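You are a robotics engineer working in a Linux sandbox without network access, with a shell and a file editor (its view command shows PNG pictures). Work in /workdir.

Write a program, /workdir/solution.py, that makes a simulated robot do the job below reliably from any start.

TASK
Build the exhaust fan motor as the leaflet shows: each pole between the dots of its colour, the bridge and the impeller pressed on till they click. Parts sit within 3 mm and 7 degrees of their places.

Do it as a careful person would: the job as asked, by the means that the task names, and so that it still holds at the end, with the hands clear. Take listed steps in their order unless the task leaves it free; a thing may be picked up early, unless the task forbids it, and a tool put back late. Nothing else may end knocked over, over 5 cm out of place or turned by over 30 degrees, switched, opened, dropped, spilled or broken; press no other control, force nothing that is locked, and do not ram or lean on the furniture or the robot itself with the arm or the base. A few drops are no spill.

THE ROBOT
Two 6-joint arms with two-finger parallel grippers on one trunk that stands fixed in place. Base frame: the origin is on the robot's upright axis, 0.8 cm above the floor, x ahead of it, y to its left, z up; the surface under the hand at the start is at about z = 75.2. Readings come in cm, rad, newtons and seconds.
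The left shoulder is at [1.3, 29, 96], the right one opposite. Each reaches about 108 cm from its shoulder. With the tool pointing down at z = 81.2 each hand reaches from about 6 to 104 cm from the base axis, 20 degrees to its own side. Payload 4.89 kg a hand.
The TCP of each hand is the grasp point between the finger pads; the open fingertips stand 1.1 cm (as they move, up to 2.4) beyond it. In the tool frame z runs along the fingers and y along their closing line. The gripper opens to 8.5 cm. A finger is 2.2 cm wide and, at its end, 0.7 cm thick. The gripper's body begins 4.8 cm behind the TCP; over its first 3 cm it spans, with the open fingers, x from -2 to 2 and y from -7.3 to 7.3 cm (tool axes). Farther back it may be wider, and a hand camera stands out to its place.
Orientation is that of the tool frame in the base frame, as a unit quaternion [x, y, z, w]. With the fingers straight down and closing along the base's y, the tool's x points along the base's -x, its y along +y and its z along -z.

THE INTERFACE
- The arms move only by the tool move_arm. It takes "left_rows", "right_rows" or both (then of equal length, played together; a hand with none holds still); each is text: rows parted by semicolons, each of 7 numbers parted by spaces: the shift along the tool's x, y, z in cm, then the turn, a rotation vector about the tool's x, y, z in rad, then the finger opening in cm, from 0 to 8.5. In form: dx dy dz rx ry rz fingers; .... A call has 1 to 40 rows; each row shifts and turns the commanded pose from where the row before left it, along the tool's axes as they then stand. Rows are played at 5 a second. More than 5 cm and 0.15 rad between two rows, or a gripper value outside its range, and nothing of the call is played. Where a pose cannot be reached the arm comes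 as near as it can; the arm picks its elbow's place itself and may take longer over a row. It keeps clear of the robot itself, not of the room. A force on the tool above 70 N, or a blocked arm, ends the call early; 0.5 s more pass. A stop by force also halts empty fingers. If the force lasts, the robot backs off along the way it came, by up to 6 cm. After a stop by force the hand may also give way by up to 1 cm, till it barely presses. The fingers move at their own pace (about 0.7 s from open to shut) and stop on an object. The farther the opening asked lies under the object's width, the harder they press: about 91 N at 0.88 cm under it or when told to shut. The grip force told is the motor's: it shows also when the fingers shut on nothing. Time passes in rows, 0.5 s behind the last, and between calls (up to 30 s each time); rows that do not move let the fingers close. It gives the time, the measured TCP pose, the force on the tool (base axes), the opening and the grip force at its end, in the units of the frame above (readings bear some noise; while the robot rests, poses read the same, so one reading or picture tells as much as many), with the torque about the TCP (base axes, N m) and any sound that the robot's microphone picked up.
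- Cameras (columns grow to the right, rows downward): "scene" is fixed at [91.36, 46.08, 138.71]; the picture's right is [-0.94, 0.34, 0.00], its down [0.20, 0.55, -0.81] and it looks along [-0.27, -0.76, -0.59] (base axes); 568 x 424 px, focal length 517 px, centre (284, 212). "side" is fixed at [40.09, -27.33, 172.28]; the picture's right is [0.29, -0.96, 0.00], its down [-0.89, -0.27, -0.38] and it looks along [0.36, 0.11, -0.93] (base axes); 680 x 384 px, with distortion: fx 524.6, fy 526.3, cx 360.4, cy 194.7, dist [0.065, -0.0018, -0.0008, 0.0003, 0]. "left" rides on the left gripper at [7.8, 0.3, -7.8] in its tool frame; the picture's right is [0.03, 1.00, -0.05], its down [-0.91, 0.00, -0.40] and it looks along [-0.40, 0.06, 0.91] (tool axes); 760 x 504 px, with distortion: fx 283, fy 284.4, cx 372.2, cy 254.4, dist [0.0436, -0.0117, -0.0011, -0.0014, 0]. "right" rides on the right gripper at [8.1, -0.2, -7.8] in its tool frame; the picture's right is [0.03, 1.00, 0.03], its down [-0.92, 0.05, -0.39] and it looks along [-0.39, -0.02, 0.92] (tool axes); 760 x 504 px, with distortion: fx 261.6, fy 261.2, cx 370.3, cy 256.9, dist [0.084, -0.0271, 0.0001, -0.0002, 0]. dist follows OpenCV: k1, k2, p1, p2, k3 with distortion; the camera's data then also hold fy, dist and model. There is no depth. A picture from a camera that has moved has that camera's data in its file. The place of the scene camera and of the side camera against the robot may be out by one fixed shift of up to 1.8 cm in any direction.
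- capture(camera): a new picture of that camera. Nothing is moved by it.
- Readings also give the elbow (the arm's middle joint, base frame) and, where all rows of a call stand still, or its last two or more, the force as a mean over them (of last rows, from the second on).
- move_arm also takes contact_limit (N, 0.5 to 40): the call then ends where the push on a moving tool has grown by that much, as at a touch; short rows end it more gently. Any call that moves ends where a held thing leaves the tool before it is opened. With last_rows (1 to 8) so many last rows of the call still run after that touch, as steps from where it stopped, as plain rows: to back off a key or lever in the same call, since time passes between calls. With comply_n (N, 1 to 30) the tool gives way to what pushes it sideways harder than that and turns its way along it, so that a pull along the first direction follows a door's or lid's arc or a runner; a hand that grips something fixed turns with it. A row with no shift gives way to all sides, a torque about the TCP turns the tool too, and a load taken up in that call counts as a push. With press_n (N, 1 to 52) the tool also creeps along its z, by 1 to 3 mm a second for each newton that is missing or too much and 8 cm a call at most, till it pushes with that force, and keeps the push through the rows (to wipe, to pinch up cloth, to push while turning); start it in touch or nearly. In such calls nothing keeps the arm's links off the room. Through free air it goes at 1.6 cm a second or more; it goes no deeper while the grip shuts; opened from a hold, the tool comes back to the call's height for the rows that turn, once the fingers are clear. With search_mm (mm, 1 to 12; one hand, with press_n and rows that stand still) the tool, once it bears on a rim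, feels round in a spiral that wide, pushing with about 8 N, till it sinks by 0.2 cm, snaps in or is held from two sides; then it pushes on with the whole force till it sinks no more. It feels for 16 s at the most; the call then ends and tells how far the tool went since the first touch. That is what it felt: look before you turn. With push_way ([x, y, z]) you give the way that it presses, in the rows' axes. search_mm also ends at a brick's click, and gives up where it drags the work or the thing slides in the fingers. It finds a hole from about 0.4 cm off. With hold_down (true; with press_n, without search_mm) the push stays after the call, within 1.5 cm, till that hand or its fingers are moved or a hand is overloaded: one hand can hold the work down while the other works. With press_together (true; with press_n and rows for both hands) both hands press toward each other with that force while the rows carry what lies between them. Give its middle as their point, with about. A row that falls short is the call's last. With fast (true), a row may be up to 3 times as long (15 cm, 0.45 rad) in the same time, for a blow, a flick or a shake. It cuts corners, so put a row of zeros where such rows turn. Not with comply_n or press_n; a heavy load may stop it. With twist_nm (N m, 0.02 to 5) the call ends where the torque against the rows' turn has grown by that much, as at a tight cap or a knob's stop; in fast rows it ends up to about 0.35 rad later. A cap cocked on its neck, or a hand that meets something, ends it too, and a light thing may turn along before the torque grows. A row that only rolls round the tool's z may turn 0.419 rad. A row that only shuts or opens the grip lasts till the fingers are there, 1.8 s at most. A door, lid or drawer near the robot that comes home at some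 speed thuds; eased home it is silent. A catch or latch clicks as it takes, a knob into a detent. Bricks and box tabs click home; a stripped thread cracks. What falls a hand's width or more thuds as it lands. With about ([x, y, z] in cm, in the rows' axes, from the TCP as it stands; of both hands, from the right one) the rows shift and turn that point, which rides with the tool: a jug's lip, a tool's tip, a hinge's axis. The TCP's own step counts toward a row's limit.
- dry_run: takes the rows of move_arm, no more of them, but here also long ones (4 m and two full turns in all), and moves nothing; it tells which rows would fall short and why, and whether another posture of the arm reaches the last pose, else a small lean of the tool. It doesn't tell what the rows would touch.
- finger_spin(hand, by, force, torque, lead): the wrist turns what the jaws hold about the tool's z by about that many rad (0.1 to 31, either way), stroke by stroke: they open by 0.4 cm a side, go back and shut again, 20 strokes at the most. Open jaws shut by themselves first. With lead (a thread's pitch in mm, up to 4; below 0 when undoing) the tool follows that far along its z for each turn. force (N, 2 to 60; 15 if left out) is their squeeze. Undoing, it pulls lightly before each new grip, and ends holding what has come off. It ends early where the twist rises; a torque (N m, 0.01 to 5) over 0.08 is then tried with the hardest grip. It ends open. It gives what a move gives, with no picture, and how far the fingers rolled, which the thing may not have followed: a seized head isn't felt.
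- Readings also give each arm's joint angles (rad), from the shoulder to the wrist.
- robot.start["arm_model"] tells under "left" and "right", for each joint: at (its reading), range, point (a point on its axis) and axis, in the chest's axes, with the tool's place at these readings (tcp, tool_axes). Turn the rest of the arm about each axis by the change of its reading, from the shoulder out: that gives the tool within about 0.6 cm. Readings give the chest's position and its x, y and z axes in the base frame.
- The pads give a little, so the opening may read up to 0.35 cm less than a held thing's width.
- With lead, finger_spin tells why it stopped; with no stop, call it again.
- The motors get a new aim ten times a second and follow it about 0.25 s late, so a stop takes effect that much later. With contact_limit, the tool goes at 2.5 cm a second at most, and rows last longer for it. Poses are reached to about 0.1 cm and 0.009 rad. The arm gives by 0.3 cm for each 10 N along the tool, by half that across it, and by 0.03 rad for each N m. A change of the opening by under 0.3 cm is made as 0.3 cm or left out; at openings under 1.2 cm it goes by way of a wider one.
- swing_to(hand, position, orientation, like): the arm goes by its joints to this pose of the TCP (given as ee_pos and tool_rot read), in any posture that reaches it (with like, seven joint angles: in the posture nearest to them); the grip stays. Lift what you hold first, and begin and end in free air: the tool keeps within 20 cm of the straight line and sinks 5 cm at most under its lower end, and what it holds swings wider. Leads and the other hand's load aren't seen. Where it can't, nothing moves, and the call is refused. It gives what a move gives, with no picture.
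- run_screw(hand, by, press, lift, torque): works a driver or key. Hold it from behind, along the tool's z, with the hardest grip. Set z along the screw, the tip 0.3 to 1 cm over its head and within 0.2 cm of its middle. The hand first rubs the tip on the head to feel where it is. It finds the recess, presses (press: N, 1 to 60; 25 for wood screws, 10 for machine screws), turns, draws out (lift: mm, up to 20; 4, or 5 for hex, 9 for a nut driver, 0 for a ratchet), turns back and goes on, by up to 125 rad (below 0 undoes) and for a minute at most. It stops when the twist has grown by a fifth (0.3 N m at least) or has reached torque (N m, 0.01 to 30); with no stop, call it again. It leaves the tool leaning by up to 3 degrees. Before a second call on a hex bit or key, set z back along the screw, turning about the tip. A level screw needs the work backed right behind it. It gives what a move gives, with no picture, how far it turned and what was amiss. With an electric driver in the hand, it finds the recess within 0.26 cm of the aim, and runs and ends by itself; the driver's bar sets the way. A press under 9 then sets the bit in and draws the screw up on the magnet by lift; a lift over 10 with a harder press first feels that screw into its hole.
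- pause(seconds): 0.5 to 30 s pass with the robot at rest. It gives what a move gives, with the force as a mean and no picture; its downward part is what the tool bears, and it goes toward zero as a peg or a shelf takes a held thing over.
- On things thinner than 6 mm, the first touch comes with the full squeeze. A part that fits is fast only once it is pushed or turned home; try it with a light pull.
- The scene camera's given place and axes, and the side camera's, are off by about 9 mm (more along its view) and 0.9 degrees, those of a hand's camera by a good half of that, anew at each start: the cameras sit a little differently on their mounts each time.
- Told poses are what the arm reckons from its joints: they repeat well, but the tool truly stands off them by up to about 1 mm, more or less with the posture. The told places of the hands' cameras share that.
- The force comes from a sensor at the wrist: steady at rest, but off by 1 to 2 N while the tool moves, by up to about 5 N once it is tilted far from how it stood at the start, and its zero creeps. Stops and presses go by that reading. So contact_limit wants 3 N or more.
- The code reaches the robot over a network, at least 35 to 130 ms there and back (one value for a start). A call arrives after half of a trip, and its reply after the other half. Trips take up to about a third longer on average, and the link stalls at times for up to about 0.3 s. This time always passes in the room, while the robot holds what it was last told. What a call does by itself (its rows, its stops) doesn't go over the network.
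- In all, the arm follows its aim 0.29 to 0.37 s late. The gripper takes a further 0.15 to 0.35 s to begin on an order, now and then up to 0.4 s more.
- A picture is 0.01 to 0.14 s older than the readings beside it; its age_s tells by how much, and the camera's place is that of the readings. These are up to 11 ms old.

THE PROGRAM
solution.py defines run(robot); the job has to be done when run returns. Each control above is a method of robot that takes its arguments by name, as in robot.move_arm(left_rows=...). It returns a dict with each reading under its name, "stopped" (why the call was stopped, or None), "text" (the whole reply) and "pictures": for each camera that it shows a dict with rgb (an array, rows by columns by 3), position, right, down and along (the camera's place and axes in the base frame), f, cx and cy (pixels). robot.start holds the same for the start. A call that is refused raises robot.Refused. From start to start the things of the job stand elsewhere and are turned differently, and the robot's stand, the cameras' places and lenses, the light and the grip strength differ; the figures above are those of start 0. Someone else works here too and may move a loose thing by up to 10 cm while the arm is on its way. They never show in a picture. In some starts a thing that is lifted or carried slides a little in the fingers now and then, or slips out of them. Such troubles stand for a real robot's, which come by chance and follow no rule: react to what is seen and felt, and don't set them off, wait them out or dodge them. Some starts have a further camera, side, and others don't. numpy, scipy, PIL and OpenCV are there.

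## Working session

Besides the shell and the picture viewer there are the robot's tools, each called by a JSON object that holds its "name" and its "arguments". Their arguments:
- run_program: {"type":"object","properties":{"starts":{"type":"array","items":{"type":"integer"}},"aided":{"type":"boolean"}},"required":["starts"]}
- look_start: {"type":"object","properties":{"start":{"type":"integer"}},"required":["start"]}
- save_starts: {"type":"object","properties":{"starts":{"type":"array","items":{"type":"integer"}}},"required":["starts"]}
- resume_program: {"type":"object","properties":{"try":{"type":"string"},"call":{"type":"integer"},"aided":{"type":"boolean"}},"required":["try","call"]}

Start 0 reads:
clock: 0.0
left_ee_pos: [55.11, 10.07, 102.69]
left_tool_rot: [0.0, 1.0, 0.0, 0.0]
left_ft_force: [0.1, 0.2, 0.0]
left_moment: [-0.03, 0.02, 0.0]
left_grip_width: 8.53
left_grip_force: 0.0
left_joint angles: [0.346, 0.22, 0.0, 1.623, 1.845, 1.571, 0.346]
left_elbow: [14.5, 38.21, 137.5]
right_ee_pos: [45.13, -33.23, 110.63]
right_tool_rot: [0.0, 1.0, 0.001, 0.001]
right_ft_force: [-0.2, 0.1, 0.0]
right_moment: [-0.02, -0.02, 0.0]
right_grip_width: 8.53
right_grip_force: 0.0
right_joint angles: [-0.12, -0.271, 0.0, 1.895, 1.625, 1.569, -0.12]
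right_elbow: [-5.2, -39.9, 137.01]
chest position: [-0.0, 0.01, 96.0]
chest axes: [[1.0, 0.0, 0.0], [0.0, 1.0, 0.0], [0.0, 0.0, 1.0]]
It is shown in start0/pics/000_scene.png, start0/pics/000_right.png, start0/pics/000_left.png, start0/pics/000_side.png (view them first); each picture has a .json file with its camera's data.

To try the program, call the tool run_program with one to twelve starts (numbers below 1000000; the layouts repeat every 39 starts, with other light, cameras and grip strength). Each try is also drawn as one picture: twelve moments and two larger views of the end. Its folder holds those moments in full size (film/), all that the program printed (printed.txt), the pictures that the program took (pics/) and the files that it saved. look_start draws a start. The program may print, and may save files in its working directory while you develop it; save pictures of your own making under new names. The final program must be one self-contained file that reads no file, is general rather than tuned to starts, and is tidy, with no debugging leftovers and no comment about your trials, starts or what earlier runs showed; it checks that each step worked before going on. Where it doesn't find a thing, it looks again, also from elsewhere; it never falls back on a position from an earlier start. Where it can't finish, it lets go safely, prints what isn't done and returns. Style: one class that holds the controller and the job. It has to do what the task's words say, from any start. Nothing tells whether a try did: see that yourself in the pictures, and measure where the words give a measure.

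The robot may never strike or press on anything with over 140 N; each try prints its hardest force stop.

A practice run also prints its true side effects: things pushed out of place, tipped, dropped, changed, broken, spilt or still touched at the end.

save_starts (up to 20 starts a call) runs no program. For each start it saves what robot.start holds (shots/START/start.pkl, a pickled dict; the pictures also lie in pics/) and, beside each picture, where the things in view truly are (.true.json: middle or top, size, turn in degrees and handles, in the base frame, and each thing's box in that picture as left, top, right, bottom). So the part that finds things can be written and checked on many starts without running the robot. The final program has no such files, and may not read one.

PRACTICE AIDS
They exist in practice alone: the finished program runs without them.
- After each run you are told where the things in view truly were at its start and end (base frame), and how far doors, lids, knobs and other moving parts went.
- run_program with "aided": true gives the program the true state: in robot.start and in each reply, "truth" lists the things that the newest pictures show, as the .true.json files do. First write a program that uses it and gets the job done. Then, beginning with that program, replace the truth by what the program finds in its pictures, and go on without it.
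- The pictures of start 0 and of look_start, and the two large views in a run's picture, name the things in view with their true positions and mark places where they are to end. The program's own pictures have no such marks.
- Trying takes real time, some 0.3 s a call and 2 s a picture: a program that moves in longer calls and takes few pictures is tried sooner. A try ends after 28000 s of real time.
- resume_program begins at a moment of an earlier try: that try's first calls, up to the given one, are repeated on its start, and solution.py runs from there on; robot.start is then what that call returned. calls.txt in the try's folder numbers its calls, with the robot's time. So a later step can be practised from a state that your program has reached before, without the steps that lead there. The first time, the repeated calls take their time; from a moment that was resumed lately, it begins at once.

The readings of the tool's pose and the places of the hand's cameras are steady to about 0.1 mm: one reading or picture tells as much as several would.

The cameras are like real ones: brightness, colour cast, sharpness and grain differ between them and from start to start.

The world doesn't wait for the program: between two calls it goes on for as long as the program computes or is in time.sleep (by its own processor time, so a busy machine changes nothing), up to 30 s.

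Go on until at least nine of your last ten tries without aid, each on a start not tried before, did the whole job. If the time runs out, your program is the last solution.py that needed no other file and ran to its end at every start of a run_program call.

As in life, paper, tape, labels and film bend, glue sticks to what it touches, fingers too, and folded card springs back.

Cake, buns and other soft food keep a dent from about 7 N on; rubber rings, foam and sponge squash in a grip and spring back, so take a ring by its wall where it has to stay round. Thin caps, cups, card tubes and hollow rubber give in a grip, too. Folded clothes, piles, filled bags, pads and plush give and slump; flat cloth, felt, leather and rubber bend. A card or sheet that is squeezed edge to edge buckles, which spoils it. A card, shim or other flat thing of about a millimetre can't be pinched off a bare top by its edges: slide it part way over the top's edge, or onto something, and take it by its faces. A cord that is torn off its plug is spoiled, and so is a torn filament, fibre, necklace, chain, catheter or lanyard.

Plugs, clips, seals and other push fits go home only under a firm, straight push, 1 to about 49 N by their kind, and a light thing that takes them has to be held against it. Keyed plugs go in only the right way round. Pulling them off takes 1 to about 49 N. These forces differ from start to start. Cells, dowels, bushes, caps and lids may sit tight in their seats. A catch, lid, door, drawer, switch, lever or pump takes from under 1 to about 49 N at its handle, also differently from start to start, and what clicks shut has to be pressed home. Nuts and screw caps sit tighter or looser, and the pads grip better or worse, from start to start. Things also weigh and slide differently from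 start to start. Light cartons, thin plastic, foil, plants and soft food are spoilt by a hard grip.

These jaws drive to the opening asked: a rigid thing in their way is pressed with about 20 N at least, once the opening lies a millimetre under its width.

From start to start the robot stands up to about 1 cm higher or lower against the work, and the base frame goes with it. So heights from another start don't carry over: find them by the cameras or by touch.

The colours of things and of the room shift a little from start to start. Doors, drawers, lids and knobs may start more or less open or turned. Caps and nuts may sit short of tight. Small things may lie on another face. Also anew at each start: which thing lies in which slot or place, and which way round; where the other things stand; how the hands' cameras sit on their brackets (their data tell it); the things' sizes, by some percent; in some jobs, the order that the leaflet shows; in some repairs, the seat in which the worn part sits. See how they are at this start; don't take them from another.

```bash
cd /workdir; ls -laR . | head -50; cat start0/pics/*.json; nproc; free -g
```

```text
.:
total 16
drwxr-xr-x  4 agent agent 4096 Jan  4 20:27 .
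drwxr-xr-x 22 root  root  4096 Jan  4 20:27 ..
drwxr-xr-x  2 agent agent 4096 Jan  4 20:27 pics
drwxr-xr-x  3 agent agent 4096 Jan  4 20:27 start0

./pics:
total 8
drwxr-xr-x 2 agent agent 4096 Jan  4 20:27 .
drwxr-xr-x 4 agent agent 4096 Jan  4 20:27 ..

./start0:
total 12
drwxr-xr-x 3 agent agent 4096 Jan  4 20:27 .
drwxr-xr-x 4 agent agent 4096 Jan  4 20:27 ..
drwxr-xr-x 2 agent agent 4096 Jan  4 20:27 pics

./start0/pics:
total 2016
drwxr-xr-x 2 agent agent   4096 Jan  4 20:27 .
drwxr-xr-x 3 agent agent   4096 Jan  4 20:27 ..
-rw-r--r-- 1 agent agent    276 Jan  1  1970 000_left.json
-rw-r--r-- 1 agent agent 569381 Jan  1  1970 000_left.png
-rw-r--r-- 1 agent agent    276 Jan  1  1970 000_right.json
-rw-r--r-- 1 agent agent 611921 Jan  1  1970 000_right.png
-rw-r--r-- 1 agent agent    193 Jan  1  1970 000_scene.json
-rw-r--r-- 1 agent agent 423766 Jan  1  1970 000_scene.png
-rw-r--r-- 1 agent agent    274 Jan  1  1970 000_side.json
-rw-r--r-- 1 agent agent 425806 Jan  1  1970 000_side.png
{"position": [47.25, 10.25, 110.56], "right": [-0.0262, 0.9983, 0.0506], "down": [0.9141, 0.0036, 0.4053], "along": [0.4045, 0.0568, -0.9128], "f": 283.0, "cx": 372.2, "cy": 254.4, "fy": 284.4, "dist": [0.0436, -0.0117, -0.0011, -0.0014, 0], "model": "radial", "age_s": 0.045}{"position": [37.05, -33.47, 118.36], "right": [-0.0348, 0.9989, -0.0305], "down": [0.9194, 0.044, 0.3907], "along": [0.3917, -0.0144, -0.9199], "f": 261.6, "cx": 370.3, "cy": 256.9, "fy": 261.2, "dist": [0.084, -0.0271, 0.0001, -0.0002, 0], "model": "radial", "age_s": 0.039}{"position": [91.36, 46.08, 138.71], "right": [-0.9407, 0.3393, 0.0], "down": [0.1994, 0.553, -0.809], "along": [-0.2745, -0.761, -0.5879], "f": 517.3, "cx": 284.0, "cy": 212.0, "age_s": 0.032}{"position": [40.09, -27.33, 172.28], "right": [0.2867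, -0.958, 0.0], "down": [-0.8879, -0.2657, -0.3754], "along": [0.3597, 0.1076, -0.9268], "f": 524.6, "cx": 360.4, "cy": 194.7, "fy": 526.3, "dist": [0.065, -0.0018, -0.0008, 0.0003, 0], "model": "radial", "age_s": 0.044}2
               total        used        free      shared  buff/cache   available
Mem:               3           0           3           0           0           3
Swap:              0           0           0
```

View /workdir/start0/pics/000_scene.png

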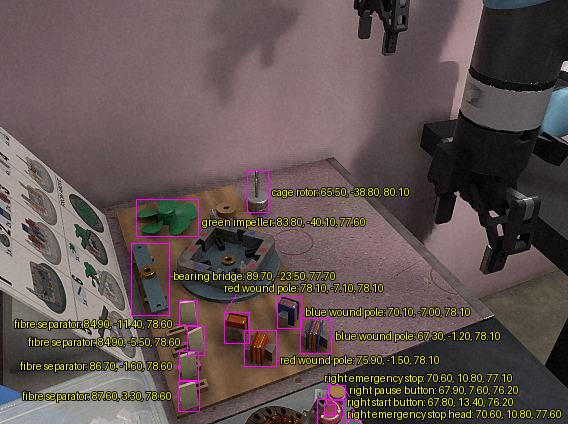

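View /workdir/start0/pics/000_right.png

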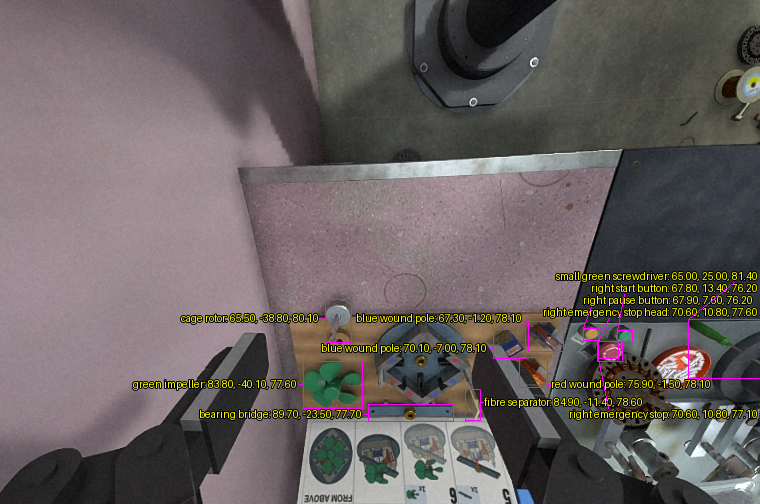

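View /workdir/start0/pics/000_left.png

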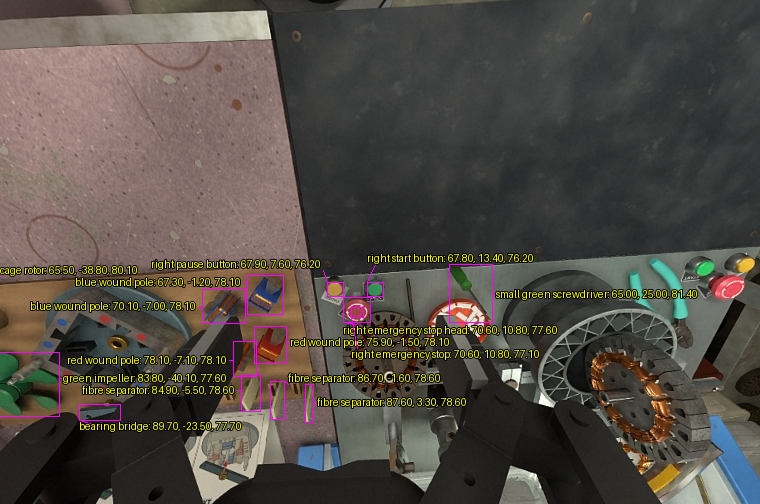

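View /workdir/start0/pics/000_side.png

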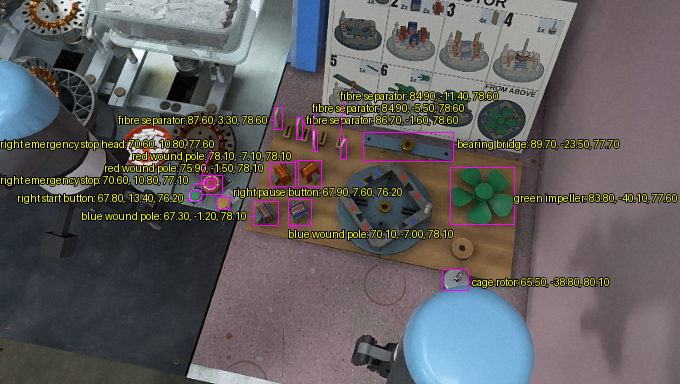

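{"name": "save_starts", "arguments": {"starts": [0,1,2,3,4,5,6,7,8,9,10,11,12,13,14,15,16,17,18,19]}}

```text
shots/0: start.pkl, pics/000_scene.true.json, pics/000_right.true.json, pics/000_left.true.json, pics/000_side.true.json
shots/1: start.pkl, pics/000_scene.true.json, pics/000_right.true.json, pics/000_left.true.json, pics/000_side.true.json
shots/2: start.pkl, pics/000_scene.true.json, pics/000_right.true.json, pics/000_left.true.json, pics/000_side.true.json
shots/3: start.pkl, pics/000_scene.true.json, pics/000_right.true.json, pics/000_left.true.json, pics/000_side.true.json
shots/4: start.pkl, pics/000_scene.true.json, pics/000_right.true.json, pics/000_left.true.json, pics/000_side.true.json
shots/5: start.pkl, pics/000_scene.true.json, pics/000_right.true.json, pics/000_left.true.json, pics/000_side.true.json
shots/6: start.pkl, pics/000_scene.true.json, pics/000_right.true.json, pics/000_left.true.json, pics/000_side.true.json
shots/7: start.pkl, pics/000_scene.true.json, pics/000_right.true.json, pics/000_left.true.json, pics/000_side.true.json
shots/8: start.pkl, pics/000_scene.true.json, pics/000_right.true.json, pics/000_left.true.json, pics/000_side.true.json
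shots/9: start.pkl, pics/000_scene.true.json, pics/000_right.true.json, pics/000_left.true.json, pics/000_side.true.json
shots/10: start.pkl, pics/000_scene.true.json, pics/000_right.true.json, pics/000_left.true.json, pics/000_side.true.json
shots/11: start.pkl, pics/000_scene.true.json, pics/000_right.true.json, pics/000_left.true.json, pics/000_side.true.json
shots/12: start.pkl, pics/000_scene.true.json, pics/000_right.true.json, pics/000_left.true.json, pics/000_side.true.json
shots/13: start.pkl, pics/000_scene.true.json, pics/000_right.true.json, pics/000_left.true.json, pics/000_side.true.json
shots/14: start.pkl, pics/000_scene.true.json, pics/000_right.true.json, pics/000_left.true.json, pics/000_side.true.json
shots/15: start.pkl, pics/000_scene.true.json, pics/000_right.true.json, pics/000_left.true.json, pics/000_side.true.json
shots/16: start.pkl, pics/000_scene.true.json, pics/000_right.true.json, pics/000_left.true.json, pics/000_side.true.json
shots/17: start.pkl, pics/000_scene.true.json, pics/000_right.true.json, pics/000_left.true.json, pics/000_side.true.json
shots/18: start.pkl, pics/000_scene.true.json, pics/000_right.true.json, pics/000_left.true.json, pics/000_side.true.json
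shots/19: start.pkl, pics/000_scene.true.json, pics/000_right.true.json, pics/000_left.true.json, pics/000_side.true.json
```

{"name": "save_starts", "arguments": {"starts": [20,21,22,23,24,25,26,27,28,29,30,31,32,33,34,35,36,37,38,39]}}

```text
shots/20: start.pkl, pics/000_scene.true.json, pics/000_right.true.json, pics/000_left.true.json, pics/000_side.true.json
shots/21: start.pkl, pics/000_scene.true.json, pics/000_right.true.json, pics/000_left.true.json, pics/000_side.true.json
shots/22: start.pkl, pics/000_scene.true.json, pics/000_right.true.json, pics/000_left.true.json, pics/000_side.true.json
shots/23: start.pkl, pics/000_scene.true.json, pics/000_right.true.json, pics/000_left.true.json, pics/000_side.true.json
shots/24: start.pkl, pics/000_scene.true.json, pics/000_right.true.json, pics/000_left.true.json, pics/000_side.true.json
shots/25: start.pkl, pics/000_scene.true.json, pics/000_right.true.json, pics/000_left.true.json, pics/000_side.true.json
shots/26: start.pkl, pics/000_scene.true.json, pics/000_right.true.json, pics/000_left.true.json, pics/000_side.true.json
shots/27: start.pkl, pics/000_scene.true.json, pics/000_right.true.json, pics/000_left.true.json, pics/000_side.true.json
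shots/28: start.pkl, pics/000_scene.true.json, pics/000_right.true.json, pics/000_left.true.json, pics/000_side.true.json
shots/29: start.pkl, pics/000_scene.true.json, pics/000_right.true.json, pics/000_left.true.json, pics/000_side.true.json
shots/30: start.pkl, pics/000_scene.true.json, pics/000_right.true.json, pics/000_left.true.json, pics/000_side.true.json
shots/31: start.pkl, pics/000_scene.true.json, pics/000_right.true.json, pics/000_left.true.json, pics/000_side.true.json
shots/32: start.pkl, pics/000_scene.true.json, pics/000_right.true.json, pics/000_left.true.json, pics/000_side.true.json
shots/33: start.pkl, pics/000_scene.true.json, pics/000_right.true.json, pics/000_left.true.json, pics/000_side.true.json
shots/34: start.pkl, pics/000_scene.true.json, pics/000_right.true.json, pics/000_left.true.json, pics/000_side.true.json
shots/35: start.pkl, pics/000_scene.true.json, pics/000_right.true.json, pics/000_left.true.json, pics/000_side.true.json
shots/36: start.pkl, pics/000_scene.true.json, pics/000_right.true.json, pics/000_left.true.json, pics/000_side.true.json
shots/37: start.pkl, pics/000_scene.true.json, pics/000_right.true.json, pics/000_left.true.json, pics/000_side.true.json
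shots/38: start.pkl, pics/000_scene.true.json, pics/000_right.true.json, pics/000_left.true.json, pics/000_side.true.json
shots/39: start.pkl, pics/000_scene.true.json, pics/000_right.true.json, pics/000_left.true.json, pics/000_side.true.json
```

```bash
cd /workdir; ls shots/0 shots/0/pics; cat shots/0/pics/000_side.true.json; python3 -c "
import pickle
d=pickle.load(open('shots/0/start.pkl','rb'))
for k,v in d.items():
    if k=='pictures':
        for c,p in v.items(): print(c,{a:(b if a!='rgb' else b.shape) for a,b in p.items()})
    else: print(k,v)
"; python3 -V; pip list 2>/dev/null
```

```text
shots/0:
pics
start.pkl

shots/0/pics:
000_left.json
000_left.png
000_left.true.json
000_right.json
000_right.png
000_right.true.json
000_scene.json
000_scene.png
000_scene.true.json
000_side.json
000_side.png
000_side.true.json
{"time_s": 0.0, "things": [{"name": "red wound pole", "centre": [75.9, -1.5, 78.1], "size": [3.6, 3.1, 4.1], "yaw": 144.0, "tilt": 0, "foot_top_z": [76.1, 80.1], "box": [270, 162, 295, 186]}, {"name": "fibre separator", "centre": [87.6, 3.3, 78.6], "size": [2.2, 0.4, 5.1], "yaw": -177.0, "tilt": 0, "foot_top_z": [76.1, 81.2], "box": [274, 107, 282, 129]}, {"name": "blue wound pole", "centre": [70.1, -7.0, 78.1], "size": [3.6, 3.1, 4.1], "yaw": 46.0, "tilt": 0, "foot_top_z": [76.1, 80.1], "box": [288, 199, 311, 225]}, {"name": "fibre separator", "centre": [86.7, -1.6, 78.6], "size": [2.2, 0.4, 5.1], "yaw": -176.0, "tilt": 0, "foot_top_z": [76.1, 81.2], "box": [296, 117, 302, 139]}, {"name": "red wound pole", "centre": [78.1, -7.1, 78.1], "size": [3.6, 3.1, 4.1], "yaw": -122.0, "tilt": 0, "foot_top_z": [76.1, 80.1], "box": [298, 160, 321, 186]}, {"name": "fibre separator", "centre": [84.9, -5.5, 78.6], "size": [2.2, 0.4, 5.1], "yaw": -165.0, "tilt":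 0, "foot_top_z": [76.1, 81.2], "box": [312, 130, 317, 151]}, {"name": "blue wound pole", "centre": [67.3, -1.2, 78.1], "size": [3.6, 3.1, 4.1], "yaw": 143.0, "tilt": 0, "foot_top_z": [76.1, 80.1], "box": [253, 201, 278, 225]}, {"name": "fibre separator", "centre": [84.9, -11.4, 78.6], "size": [2.2, 0.4, 5.1], "yaw": 171.0, "tilt": 0, "foot_top_z": [76.1, 81.2], "box": [340, 138, 346, 159]}, {"name": "cage rotor", "centre": [65.5, -38.8, 80.1], "size": [4.5, 4.5, 9.9], "yaw": 86.0, "tilt": 0, "foot_top_z": [75.1, 85.1], "box": [442, 269, 468, 290]}, {"name": "bearing bridge", "centre": [89.7, -23.5, 77.7], "size": [17.9, 2.6, 1.6], "yaw": -85.0, "tilt": 0, "foot_top_z": [76.9, 78.5], "box": [363, 132, 453, 161]}, {"name": "green impeller", "centre": [83.8, -40.1, 77.6], "size": [11.9, 12.2, 3.1], "yaw": -175.0, "tilt": 0, "foot_top_z": [76.1, 79.1], "box": [450, 167, 514, 224]}, {"name": "right emergency stop head", "centre": [70.6, 10.8, 77.6], "handles": [[70.6, 10.8, 77.8]], "moves": "turns", "axis": [0.0, 0.0, -1.0], "pivot": [70.6, 10.8, 78.2], "now": -0.0, "shut_open": [0.0, 45.0], "box": [201, 175, 222, 194]}, {"name": "right pause button", "centre": [67.9, 7.6, 76.2], "moves": "slides", "axis": [0.0, 0.0, -1.0], "now": -0.0, "shut_open": [0.0, 0.4], "box": [217, 197, 229, 209]}, {"name": "right start button", "centre": [67.8, 13.4, 76.2], "moves": "slides", "axis": [0.0, 0.0, -1.0], "now": -0.0, "shut_open": [0.0, 0.4], "box": [190, 190, 201, 201]}, {"name": "right emergency stop", "centre": [70.6, 10.8, 77.1], "handles": [[70.6, 10.8, 78.3]], "moves": "slides", "axis": [0.0, 0.0, -1.0], "now": -0.0, "shut_open": [0.0, 0.5], "box": [207, 179, 215, 186]}, {"name": "small green screwdriver", "centre": [65.0, 25.0, 81.4], "size": [12.5, 1.5, 1.5], "yaw": -37.0, "tilt":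 90, "foot_top_z": [75.2, 87.7]}]}stopped None
text clock: 0.0
left_ee_pos: [55.11, 10.07, 102.69]
left_tool_rot: [0.0, 1.0, 0.0, 0.0]
left_ft_force: [0.1, 0.2, 0.0]
left_moment: [-0.03, 0.02, 0.0]
left_grip_width: 8.53
left_grip_force: 0.0
left_joint angles: [0.346, 0.22, 0.0, 1.623, 1.845, 1.571, 0.346]
left_elbow: [14.5, 38.21, 137.5]
right_ee_pos: [45.13, -33.23, 110.63]
right_tool_rot: [0.0, 1.0, 0.001, 0.001]
right_ft_force: [-0.2, 0.1, 0.0]
right_moment: [-0.02, -0.02, 0.0]
right_grip_width: 8.53
right_grip_force: 0.0
right_joint angles: [-0.12, -0.271, 0.0, 1.895, 1.625, 1.569, -0.12]
right_elbow: [-5.2, -39.9, 137.01]
chest position: [-0.0, 0.01, 96.0]
chest axes: [[1.0, 0.0, 0.0], [0.0, 1.0, 0.0], [0.0, 0.0, 1.0]]
clock 0.0
left_ee_pos [55.11, 10.07, 102.69]
left_tool_rot [0.0, 1.0, 0.0, 0.0]
left_ft_force [0.1, 0.2, 0.0]
left_moment [-0.03, 0.02, 0.0]
left_grip_width 8.53
left_grip_force 0.0
left_joint angles [0.346, 0.22, 0.0, 1.623, 1.845, 1.571, 0.346]
left_elbow [14.5, 38.21, 137.5]
right_ee_pos [45.13, -33.23, 110.63]
right_tool_rot [0.0, 1.0, 0.001, 0.001]
right_ft_force [-0.2, 0.1, 0.0]
right_moment [-0.02, -0.02, 0.0]
right_grip_width 8.53
right_grip_force 0.0
right_joint angles [-0.12, -0.271, 0.0, 1.895, 1.625, 1.569, -0.12]
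right_elbow [-5.2, -39.9, 137.01]
chest position [-0.0, 0.01, 96.0]
chest axes [[1.0, 0.0, 0.0], [0.0, 1.0, 0.0], [0.0, 0.0, 1.0]]
scene {'position': array([ 91.36,  46.08, 138.71]), 'right': array([-0.9407,  0.3393,  0.    ]), 'down': array([ 0.1994,  0.553 , -0.809 ]), 'along': array([-0.2745, -0.761 , -0.5879]), 'f': 517.3, 'cx': 284.0, 'cy': 212.0, 'age_s': 0.032, 'rgb': (424, 568, 3)}
right {'position': array([ 37.05, -33.47, 118.36]), 'right': array([-0.0348,  0.9989, -0.0305]), 'down': array([0.9194, 0.044 , 0.3907]), 'along': array([ 0.3917, -0.0144, -0.9199]), 'f': 261.6, 'cx': 370.3, 'cy': 256.9, 'fy': 261.2, 'dist': array([ 0.084 , -0.0271,  0.0001, -0.0002,  0.    ]), 'model': 'radial', 'age_s': 0.039, 'rgb': (504, 760, 3)}
left {'position': array([ 47.25,  10.25, 110.56]), 'right': array([-0.0262,  0.9983,  0.0506]), 'down': array([0.9141, 0.0036, 0.4053]), 'along': array([ 0.4045,  0.0568, -0.9128]), 'f': 283.0, 'cx': 372.2, 'cy': 254.4, 'fy': 284.4, 'dist': array([ 0.0436, -0.0117, -0.0011, -0.0014,  0.    ]), 'model': 'radial', 'age_s': 0.045, 'rgb': (504, 760, 3)}
side {'position': array([ 40.09, -27.33, 172.28]), 'right': array([ 0.2867, -0.958 ,  0.    ]), 'down': array([-0.8879, -0.2657, -0.3754]), 'along': array([ 0.3597,  0.1076, -0.9268]), 'f': 524.6, 'cx': 360.4, 'cy': 194.7, 'fy': 526.3, 'dist': array([ 0.065 , -0.0018, -0.0008,  0.0003,  0.    ]), 'model': 'radial', 'age_s': 0.044, 'rgb': (384, 680, 3)}
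arm_model {'left': {'at': [0.34558, 0.22044, 0.00017, 1.62368, 1.84429, 1.57062, 0.34523], 'range': [[-2.96706, 2.96706], [-1.65806, 1.95477], [0.0, 0.0], [0.03491, 2.86234], [-1.15192, 4.76475], [-2.96706, 2.96706], [-3.05433, 3.05433]], 'point': [[6.0, 42.0, 0.0], [1.33, 29.02, 0.0], [1.33, 29.02, 0.0], [14.5, 38.2, 41.47], [50.02, 25.41, 30.89], [45.72, 13.46, 30.89], [55.13, 10.07, 20.89]], 'axis': [[0.0, 0.0, -1.0], [0.3387, 0.9409, 0.0], [0.0, 0.0, 0.0], [0.3387, 0.9409, 0.0], [-0.3387, -0.9409, 0.0], [0.9409, -0.3387, 0.0002], [-0.0002, 0.0003, 1.0]], 'slides': [False, False, False, False, False, False, False], 'tcp': [55.13, 10.07, 6.69], 'tool_axes': [[-1.0, 0.0004, -0.0002], [0.0004, 1.0, -0.0003], [0.0002, -0.0003, -1.0]]}, 'right': {'at': [-0.1206, -0.27053, 0.0, 1.89543, 1.62577, 1.56975, -0.1199], 'range': [[-2.96706, 2.96706], [-1.65806, 1.95477], [0.0, 0.0], [0.03491, 2.86234], [-1.15192, 4.76475], [-2.96706, 2.96706], [-3.05433, 3.05433]], 'point': [[6.0, -42.0, 0.0], [7.66, -28.3, 0.0], [7.66, -28.3, 0.0], [-5.19, -39.94, 40.95], [33.66, -44.65, 38.84], [35.19, -32.04, 38.84], [45.13, -33.23, 28.84]], 'axis': [[0.0, 0.0, 1.0], [0.1203, 0.9927, 0.0], [0.0, 0.0, 0.0], [0.1203, 0.9927, 0.0], [-0.1203, -0.9927, 0.0], [-0.9927, 0.1203, -0.0009], [0.001, 0.001, -1.0]], 'slides': [False, False, False, False, False, False, False], 'tcp': [45.14, -33.22, 14.64], 'tool_axes': [[-1.0, 0.0007, -0.001], [0.0007, 1.0, 0.001], [0.001, 0.001, -1.0]]}}
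Python 3.13.15
```

```bash
cd /workdir; cat > summ.py <<'E'
import json,glob,pickle
for s in range(40):
    d=pickle.load(open(f'shots/{s}/start.pkl','rb'))
    T={}
    for f in glob.glob(f'shots/{s}/pics/*.true.json'):
        for t in json.load(open(f))['things']:
            T[(t['name'],tuple(t.get('centre',t.get('top'))))]=t
    print('==',s,list(d['pictures']),d['left_ee_pos'],d['right_ee_pos'], [ (c,p['rgb'].shape[:2],p['f']) for c,p in d['pictures'].items()])
    if s<6:
      for k in sorted(T):
        t=T[k]
        print('   ',k,t.get('size'),t.get('yaw'),t.get('tilt'),t.get('foot_top_z'))
E
python3 summ.py
```

```text
== 0 ['scene', 'right', 'left', 'side'] [55.11, 10.07, 102.69] [45.13, -33.23, 110.63] [('scene', (424, 568), 517.3), ('right', (504, 760), 261.6), ('left', (504, 760), 283.0), ('side', (384, 680), 524.6)]
    ('bearing bridge', (89.7, -23.5, 77.7)) [17.9, 2.6, 1.6] -85.0 0 [76.9, 78.5]
    ('blue wound pole', (67.3, -1.2, 78.1)) [3.6, 3.1, 4.1] 143.0 0 [76.1, 80.1]
    ('blue wound pole', (70.1, -7.0, 78.1)) [3.6, 3.1, 4.1] 46.0 0 [76.1, 80.1]
    ('cage rotor', (65.5, -38.8, 80.1)) [4.5, 4.5, 9.9] 86.0 0 [75.1, 85.1]
    ('fibre separator', (84.9, -11.4, 78.6)) [2.2, 0.4, 5.1] 171.0 0 [76.1, 81.2]
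    ('fibre separator', (84.9, -5.5, 78.6)) [2.2, 0.4, 5.1] -165.0 0 [76.1, 81.2]
    ('fibre separator', (86.7, -1.6, 78.6)) [2.2, 0.4, 5.1] -176.0 0 [76.1, 81.2]
    ('fibre separator', (87.6, 3.3, 78.6)) [2.2, 0.4, 5.1] -177.0 0 [76.1, 81.2]
    ('green impeller', (83.8, -40.1, 77.6)) [11.9, 12.2, 3.1] -175.0 0 [76.1, 79.1]
    ('red wound pole', (75.9, -1.5, 78.1)) [3.6, 3.1, 4.1] 144.0 0 [76.1, 80.1]
    ('red wound pole', (78.1, -7.1, 78.1)) [3.6, 3.1, 4.1] -122.0 0 [76.1, 80.1]
    ('right emergency stop', (70.6, 10.8, 77.1)) None None None None
    ('right emergency stop head', (70.6, 10.8, 77.6)) None None None None
    ('right pause button', (67.9, 7.6, 76.2)) None None None None
    ('right start button', (67.8, 13.4, 76.2)) None None None None
    ('small green screwdriver', (65.0, 25.0, 81.4)) [12.5, 1.5, 1.5] -37.0 90 [75.2, 87.7]
== 1 ['scene', 'right', 'left', 'side'] [47.19, 4.92, 112.01] [51.96, -38.51, 105.58] [('scene', (424, 568), 582.5), ('right', (504, 760), 291.6), ('left', (504, 760), 258.8), ('side', (384, 680), 309.3)]
    ('bearing bridge', (94.8, -34.0, 78.8)) [17.6, 2.6, 1.6] -91.0 0 [78.0, 79.6]
    ('blue wound pole', (76.7, -12.2, 79.2)) [3.5, 3.0, 4.0] 67.0 0 [77.2, 81.2]
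    ('blue wound pole', (85.1, -18.4, 79.2)) [3.5, 3.0, 4.0] 54.0 0 [77.2, 81.2]
    ('cage rotor', (69.7, -48.2, 81.1)) [4.4, 4.4, 9.7] 29.0 0 [76.3, 86.0]
    ('exhaust fan board', (84.5, -31.9, 77.4)) [50.0, 25.0, 2.3] -91.0 0 [76.3, 78.6]
    ('fibre separator', (91.1, -12.2, 79.7)) [2.2, 0.4, 5.0] -163.0 0 [77.2, 82.2]
    ('fibre separator', (92.1, -15.3, 79.7)) [2.2, 0.4, 5.0] -178.0 0 [77.2, 82.2]
    ('fibre separator', (92.5, -8.5, 79.7)) [2.2, 0.4, 5.0] -178.0 0 [77.2, 82.2]
    ('fibre separator', (93.4, -19.5, 79.7)) [2.2, 0.4, 5.0] -170.0 0 [77.2, 82.2]
    ('green impeller', (87.5, -49.7, 78.7)) [11.7, 12.0, 3.0] 179.0 0 [77.2, 80.2]
    ('motor frame', (81.3, -31.8, 81.0)) [18.0, 18.0, 7.6] -91.0 0 [77.2, 84.8]
    ('red wound pole', (74.8, -19.2, 79.2)) [3.5, 3.0, 4.0] 117.0 0 [77.2, 81.2]
    ('red wound pole', (85.0, -10.4, 79.2)) [3.5, 3.0, 4.0] -132.0 0 [77.2, 81.2]
== 2 ['scene', 'right', 'left', 'side'] [55.5, 7.43, 111.26] [59.16, -45.62, 105.82] [('scene', (424, 568), 476.3), ('right', (504, 760), 268.8), ('left', (504, 760), 289.0), ('side', (384, 680), 529.9)]
    ('bearing bridge', (97.6, -31.7, 78.2)) [17.6, 2.6, 1.6] -83.0 0 [77.4, 79.0]
    ('blue wound pole', (75.0, -17.7, 78.6)) [3.5, 3.0, 4.0] 47.0 0 [76.6, 80.6]
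    ('blue wound pole', (85.6, -9.9, 78.6)) [3.5, 3.0, 4.0] -99.0 0 [76.6, 80.6]
    ('cage rotor', (72.8, -48.9, 80.6)) [4.4, 4.4, 9.8] 130.0 0 [75.7, 85.5]
    ('fibre separator', (91.5, -15.9, 79.1)) [2.2, 0.4, 5.0] 177.0 0 [76.6, 81.6]
    ('fibre separator', (93.3, -10.4, 79.1)) [2.2, 0.4, 5.0] -166.0 0 [76.6, 81.6]
    ('fibre separator', (93.6, -13.1, 79.1)) [2.2, 0.4, 5.0] -177.0 0 [76.6, 81.6]
    ('fibre separator', (94.2, -21.1, 79.1)) [2.2, 0.4, 5.0] -176.0 0 [76.6, 81.6]
    ('green impeller', (92.4, -48.3, 78.1)) [11.7, 12.0, 3.0] -173.0 0 [76.6, 79.6]
    ('motor frame', (83.9, -31.3, 80.4)) [18.0, 18.0, 7.6] -83.0 0 [76.6, 84.2]
    ('red wound pole', (76.4, -13.1, 78.6)) [3.5, 3.0, 4.0] -30.0 0 [76.6, 80.6]
    ('red wound pole', (84.0, -19.0, 78.6)) [3.5, 3.0, 4.0] 41.0 0 [76.6, 80.6]
    ('right emergency stop', (77.5, 1.9, 77.7)) None None None None
    ('right emergency stop head', (77.5, 1.9, 78.1)) None None None None
    ('right start button', (74.7, 4.4, 76.8)) None None None None
    ('small green screwdriver', (71.3, 18.4, 76.5)) [12.1, 1.5, 1.5] 102.0 0 [75.7, 77.2]
== 3 ['scene', 'right', 'left', 'side'] [55.07, 10.55, 107.08] [50.53, -42.85, 104.0] [('scene', (424, 568), 561.4), ('right', (504, 760), 243.9), ('left', (504, 760), 333.1), ('side', (384, 680), 524.6)]
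    ('bearing bridge', (94.2, -27.8, 78.3)) [17.1, 2.5, 1.6] -84.0 0 [77.6, 79.1]
    ('blue wound pole', (75.4, -4.9, 78.7)) [3.4, 2.9, 3.9] -75.0 0 [76.8, 80.7]
    ('blue wound pole', (80.3, -8.2, 78.7)) [3.4, 2.9, 3.9] 51.0 0 [76.8, 80.7]
    ('cage rotor', (66.1, -44.9, 78.0)) [4.3, 4.3, 9.5] -74.0 90 [75.6, 80.5]
    ('fibre separator', (88.1, -8.2, 79.2)) [2.1, 0.4, 4.9] -177.0 0 [76.8, 81.6]
    ('fibre separator', (90.7, -5.9, 79.2)) [2.1, 0.4, 4.9] 177.0 0 [76.8, 81.6]
    ('fibre separator', (91.0, -12.9, 79.2)) [2.1, 0.4, 4.9] -160.0 0 [76.8, 81.6]
    ('fibre separator', (91.3, -16.0, 79.2)) [2.1, 0.4, 4.9] -167.0 0 [76.8, 81.6]
    ('green impeller', (88.8, -43.7, 78.2)) [11.3, 11.6, 2.9] -174.0 0 [76.8, 79.7]
    ('red wound pole', (73.5, -16.5, 78.7)) [3.4, 2.9, 3.9] -172.0 0 [76.8, 80.7]
    ('red wound pole', (82.4, -12.8, 78.7)) [3.4, 2.9, 3.9] 61.0 0 [76.8, 80.7]
    ('right emergency stop', (75.1, 6.2, 77.9)) None None None None
    ('right emergency stop head', (75.1, 6.2, 78.3)) None None None None
    ('right pause button', (72.4, 3.0, 76.9)) None None None None
    ('right start button', (72.3, 8.8, 76.9)) None None None None
    ('small green screwdriver', (69.9, 25.2, 76.7)) [12.5, 1.5, 1.5] 113.0 0 [75.9, 77.4]
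== 4 ['scene', 'right', 'left', 'side'] [56.04, 0.8, 106.66] [41.88, -37.27, 102.45] [('scene', (424, 568), 552.2), ('right', (504, 760), 299.2), ('left', (504, 760), 309.0), ('side', (384, 680), 416.8)]
    ('bearing bridge', (84.0, -35.9, 78.3)) [18.0, 2.7, 1.6] -84.0 0 [77.5, 79.1]
    ('blue wound pole', (60.3, -15.7, 78.7)) [3.6, 3.1, 4.1] -105.0 0 [76.6, 80.7]
    ('blue wound pole', (74.3, -12.9, 78.7)) [3.6, 3.1, 4.1] 90.0 0 [76.6, 80.7]
    ('cage rotor', (56.3, -42.6, 80.7)) [4.5, 4.5, 10.0] -149.0 0 [75.7, 85.7]
    ('fibre separator', (79.7, -17.2, 79.2)) [2.2, 0.4, 5.1] -158.0 0 [76.6, 81.7]
    ('fibre separator', (79.9, -11.5, 79.2)) [2.2, 0.4, 5.1] -174.0 0 [76.6, 81.7]
    ('fibre separator', (80.3, -15.1, 79.2)) [2.2, 0.4, 5.1] -174.0 0 [76.6, 81.7]
    ('fibre separator', (81.1, -22.4, 79.2)) [2.2, 0.4, 5.1] -174.0 0 [76.6, 81.7]
    ('green impeller', (78.6, -52.7, 78.2)) [11.9, 12.3, 3.1] -174.0 0 [76.6, 79.7]
    ('red wound pole', (62.3, -23.2, 78.7)) [3.6, 3.1, 4.1] -62.0 0 [76.6, 80.7]
    ('red wound pole', (73.5, -19.2, 78.7)) [3.6, 3.1, 4.1] 100.0 0 [76.6, 80.7]
    ('right emergency stop', (63.9, -2.1, 77.7)) None None None None
    ('right emergency stop head', (63.9, -2.1, 78.1)) None None None None
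    ('right pause button', (61.3, -5.4, 76.7)) None None None None
    ('right start button', (61.1, 0.4, 76.7)) None None None None
    ('rusty wound stator', (69.6, 2.3, 81.8)) [12.7, 12.7, 12.8] -152.0 27 [72.5, 91.1]
== 5 ['scene', 'right', 'left', 'side'] [56.07, 0.8, 107.72] [45.43, -47.61, 111.77] [('scene', (424, 568), 477.4), ('right', (504, 760), 253.8), ('left', (504, 760), 251.3), ('side', (384, 680), 426.6)]
    ('bearing bridge', (93.8, -43.6, 78.4)) [17.4, 2.6, 1.6] -89.0 0 [77.6, 79.1]
    ('blue wound pole', (75.7, -27.5, 78.7)) [3.5, 3.0, 3.9] -67.0 0 [76.8, 80.7]
    ('blue wound pole', (84.5, -26.0, 78.8)) [3.5, 3.0, 3.9] -133.0 0 [76.8, 80.7]
    ('cage rotor', (64.6, -46.5, 80.7)) [4.3, 4.3, 9.6] -114.0 0 [75.9, 85.5]
    ('fibre separator', (90.9, -18.4, 79.2)) [2.2, 0.4, 4.9] 169.0 0 [76.8, 81.7]
    ('fibre separator', (92.0, -25.1, 79.2)) [2.2, 0.4, 4.9] 166.0 0 [76.8, 81.7]
    ('fibre separator', (92.5, -29.3, 79.2)) [2.2, 0.4, 4.9] -169.0 0 [76.8, 81.7]
    ('fibre separator', (93.7, -22.2, 79.2)) [2.2, 0.4, 4.9] -170.0 0 [76.8, 81.7]
    ('green impeller', (87.0, -59.2, 78.3)) [11.5, 11.8, 3.0] -179.0 0 [76.8, 79.7]
    ('red wound pole', (73.3, -18.7, 78.7)) [3.5, 3.0, 3.9] 135.0 0 [76.8, 80.7]
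    ('red wound pole', (79.7, -18.7, 78.8)) [3.5, 3.0, 3.9] 64.0 0 [76.8, 80.7]
    ('right emergency stop', (77.6, -8.0, 77.9)) None None None None
    ('right emergency stop head', (77.6, -8.0, 78.3)) None None None None
    ('right pause button', (74.6, -11.0, 76.9)) None None None None
    ('right start button', (75.0, -5.2, 76.9)) None None None None
    ('small green screwdriver', (70.6, 11.3, 76.7)) [13.8, 1.7, 1.7] 44.0 0 [75.9, 77.6]
== 6 ['scene', 'right', 'left', 'side'] [46.8, -7.2, 104.04] [51.46, -61.21, 109.23] [('scene', (424, 568), 549.9), ('right', (504, 760), 292.5), ('left', (504, 760), 264.2), ('side', (384, 680), 524.6)]
== 7 ['scene', 'right', 'left', 'side'] [56.08, 0.04, 107.66] [41.73, -37.47, 109.71] [('scene', (424, 568), 501.0), ('right', (504, 760), 283.8), ('left', (504, 760), 284.3), ('side', (384, 680), 535.2)]
== 8 ['scene', 'right', 'left', 'side'] [56.09, -0.9, 104.5] [44.85, -57.29, 102.22] [('scene', (424, 568), 582.5), ('right', (504, 760), 304.1), ('left', (504, 760), 261.5), ('side', (384, 680), 529.9)]
== 9 ['scene', 'right', 'left', 'side'] [55.8, 5.75, 102.8] [41.51, -37.61, 113.31] [('scene', (424, 568), 536.4), ('right', (504, 760), 300.6), ('left', (504, 760), 249.3), ('side', (384, 680), 519.4)]
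== 10 ['scene', 'right', 'left', 'side'] [56.06, -0.67, 109.14] [49.65, -44.65, 104.08] [('scene', (424, 568), 493.5), ('right', (504, 760), 229.6), ('left', (504, 760), 295.9), ('side', (384, 680), 540.5)]
== 11 ['scene', 'right', 'left', 'side'] [55.17, 10.19, 106.38] [40.51, -38.86, 108.63] [('scene', (424, 568), 582.5), ('right', (504, 760), 252.1), ('left', (504, 760), 306.0), ('side', (384, 680), 535.2)]
== 12 ['scene', 'right', 'left', 'side'] [56.01, 2.35, 104.42] [45.33, -48.16, 102.04] [('scene', (424, 568), 582.5), ('right', (504, 760), 303.6), ('left', (504, 760), 269.5), ('side', (384, 680), 392.1)]
== 13 ['scene', 'right', 'left', 'side'] [55.97, 3.0, 109.3] [35.46, -43.41, 111.51] [('scene', (424, 568), 582.5), ('right', (504, 760), 298.2), ('left', (504, 760), 279.4), ('side', (384, 680), 519.4)]
== 14 ['scene', 'right', 'left', 'side'] [55.75, -5.39, 102.89] [46.54, -51.0, 103.99] [('scene', (424, 568), 526.1), ('right', (504, 760), 280.9), ('left', (504, 760), 254.6), ('side', (384, 680), 470.1)]
== 15 ['scene', 'right', 'left', 'side'] [55.5, 8.08, 104.2] [48.4, -34.88, 105.9] [('scene', (424, 568), 500.8), ('right', (504, 760), 291.0), ('left', (504, 760), 286.2), ('side', (384, 680), 524.6)]
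== 16 ['scene', 'right', 'left', 'side'] [47.39, -3.12, 110.9] [37.82, -41.34, 108.84] [('scene', (424, 568), 582.5), ('right', (504, 760), 287.2), ('left', (504, 760), 266.4), ('side', (384, 680), 519.4)]
== 17 ['scene', 'right', 'left', 'side'] [56.03, 0.03, 105.21] [44.56, -52.56, 106.7] [('scene', (424, 568), 522.9), ('right', (504, 760), 261.2), ('left', (504, 760), 283.2), ('side', (384, 680), 466.2)]
== 18 ['scene', 'right', 'left', 'side'] [56.03, 1.41, 108.09] [48.44, -51.38, 110.63] [('scene', (424, 568), 468.9), ('right', (504, 760), 254.0), ('left', (504, 760), 278.7), ('side', (384, 680), 514.3)]
== 19 ['scene', 'right', 'left', 'side'] [55.92, 4.18, 109.05] [45.5, -42.84, 101.75] [('scene', (424, 568), 582.5), ('right', (504, 760), 317.6), ('left', (504, 760), 332.5), ('side', (384, 680), 519.4)]
== 20 ['scene', 'right', 'left', 'side'] [47.22, -4.49, 110.4] [53.62, -60.17, 108.67] [('scene', (424, 568), 582.5), ('right', (504, 760), 284.3), ('left', (504, 760), 296.7), ('side', (384, 680), 529.9)]
== 21 ['scene', 'right', 'left', 'side'] [56.03, 0.88, 105.74] [38.72, -48.03, 101.13] [('scene', (424, 568), 545.4), ('right', (504, 760), 238.0), ('left', (504, 760), 264.1), ('side', (384, 680), 529.9)]
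== 22 ['scene', 'right', 'left', 'side'] [55.87, 5.54, 104.89] [39.72, -39.5, 103.01] [('scene', (424, 568), 533.7), ('right', (504, 760), 228.1), ('left', (504, 760), 261.6), ('side', (384, 680), 519.4)]
== 23 ['scene', 'right', 'left', 'side'] [56.03, 1.79, 103.65] [46.77, -48.21, 109.41] [('scene', (424, 568), 516.6), ('right', (504, 760), 255.5), ('left', (504, 760), 254.2), ('side', (384, 680), 519.4)]
== 24 ['scene', 'right', 'left', 'side'] [55.92, -3.44, 106.67] [48.99, -47.02, 108.49] [('scene', (424, 568), 582.5), ('right', (504, 760), 270.7), ('left', (504, 760), 262.2), ('side', (384, 680), 472.5)]
== 25 ['scene', 'right', 'left', 'side'] [47.3, -3.48, 111.59] [35.11, -43.71, 103.22] [('scene', (424, 568), 488.7), ('right', (504, 760), 239.3), ('left', (504, 760), 302.9), ('side', (384, 680), 514.3)]
== 26 ['scene', 'right', 'left', 'side'] [47.31, 3.42, 112.1] [38.29, -49.8, 112.48] [('scene', (424, 568), 467.9), ('right', (504, 760), 285.3), ('left', (504, 760), 253.2), ('side', (384, 680), 514.3)]
== 27 ['scene', 'right', 'left', 'side'] [56.02, 2.84, 104.09] [38.68, -40.62, 107.86] [('scene', (424, 568), 516.4), ('right', (504, 760), 283.1), ('left', (504, 760), 310.7), ('side', (384, 680), 459.7)]
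== 28 ['scene', 'right', 'left', 'side'] [55.99, -2.44, 107.5] [36.44, -42.58, 111.11] [('scene', (424, 568), 530.4), ('right', (504, 760), 262.2), ('left', (504, 760), 286.1), ('side', (384, 680), 519.4)]
== 29 ['scene', 'right', 'left', 'side'] [46.81, -8.18, 106.81] [43.08, -49.15, 109.95] [('scene', (424, 568), 579.4), ('right', (504, 760), 228.5), ('left', (504, 760), 263.4), ('side', (384, 680), 450.1)]
== 30 ['scene', 'right', 'left', 'side'] [56.03, -1.62, 103.13] [46.19, -48.96, 104.39] [('scene', (424, 568), 546.0), ('right', (504, 760), 309.7), ('left', (504, 760), 331.7), ('side', (384, 680), 462.7)]
== 31 ['scene', 'right', 'left', 'side'] [56.1, -1.11, 109.05] [38.43, -40.88, 111.39] [('scene', (424, 568), 582.5), ('right', (504, 760), 288.3), ('left', (504, 760), 301.1), ('side', (384, 680), 402.6)]
== 32 ['scene', 'right', 'left', 'side'] [47.41, 1.23, 110.11] [37.0, -42.11, 109.7] [('scene', (424, 568), 533.9), ('right', (504, 760), 274.6), ('left', (504, 760), 292.8), ('side', (384, 680), 419.5)]
== 33 ['scene', 'right', 'left', 'side'] [47.22, -4.46, 111.87] [30.33, -47.12, 104.51] [('scene', (424, 568), 507.9), ('right', (504, 760), 299.2), ('left', (504, 760), 268.8), ('side', (384, 680), 432.0)]
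== 34 ['scene', 'right', 'left', 'side'] [47.2, -4.72, 111.66] [54.5, -48.56, 112.37] [('scene', (424, 568), 582.5), ('right', (504, 760), 264.8), ('left', (504, 760), 248.1), ('side', (384, 680), 476.4)]
== 35 ['scene', 'right', 'left', 'side'] [47.33, -3.09, 111.7] [47.87, -45.95, 105.81] [('scene', (424, 568), 518.2), ('right', (504, 760), 298.1), ('left', (504, 760), 238.6), ('side', (384, 680), 444.1)]
== 36 ['scene', 'right', 'left', 'side'] [55.91, -4.0, 106.49] [38.94, -40.24, 101.04] [('scene', (424, 568), 582.5), ('right', (504, 760), 283.5), ('left', (504, 760), 306.8), ('side', (384, 680), 535.2)]
== 37 ['scene', 'right', 'left', 'side'] [55.42, 8.38, 111.57] [46.0, -38.48, 112.31] [('scene', (424, 568), 476.8), ('right', (504, 760), 273.3), ('left', (504, 760), 303.1), ('side', (384, 680), 524.6)]
== 38 ['scene', 'right', 'left', 'side'] [56.06, -0.58, 102.77] [49.43, -43.41, 106.79] [('scene', (424, 568), 582.5), ('right', (504, 760), 269.8), ('left', (504, 760), 269.9), ('side', (384, 680), 437.9)]
== 39 ['scene', 'right', 'left', 'side'] [64.43, 5.56, 101.36] [46.85, -30.78, 108.34] [('scene', (424, 568), 460.5), ('right', (504, 760), 266.9), ('left', (504, 760), 292.6), ('side', (384, 680), 409.8)]
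```

```bash
cd /workdir; python3 -c "
import cv2,numpy as np,scipy
print(cv2.__version__,np.__version__,scipy.__version__)
ims=[cv2.resize(cv2.imread(f'shots/{s}/pics/000_scene.png'),(568,424)) for s in range(1,13)]
cv2.imwrite('pics/m.png',np.vstack([np.hstack(ims[i*3:i*3+3]) for i in range(4)]))
"
```

```text
4.12.0 2.3.5 1.16.1
```

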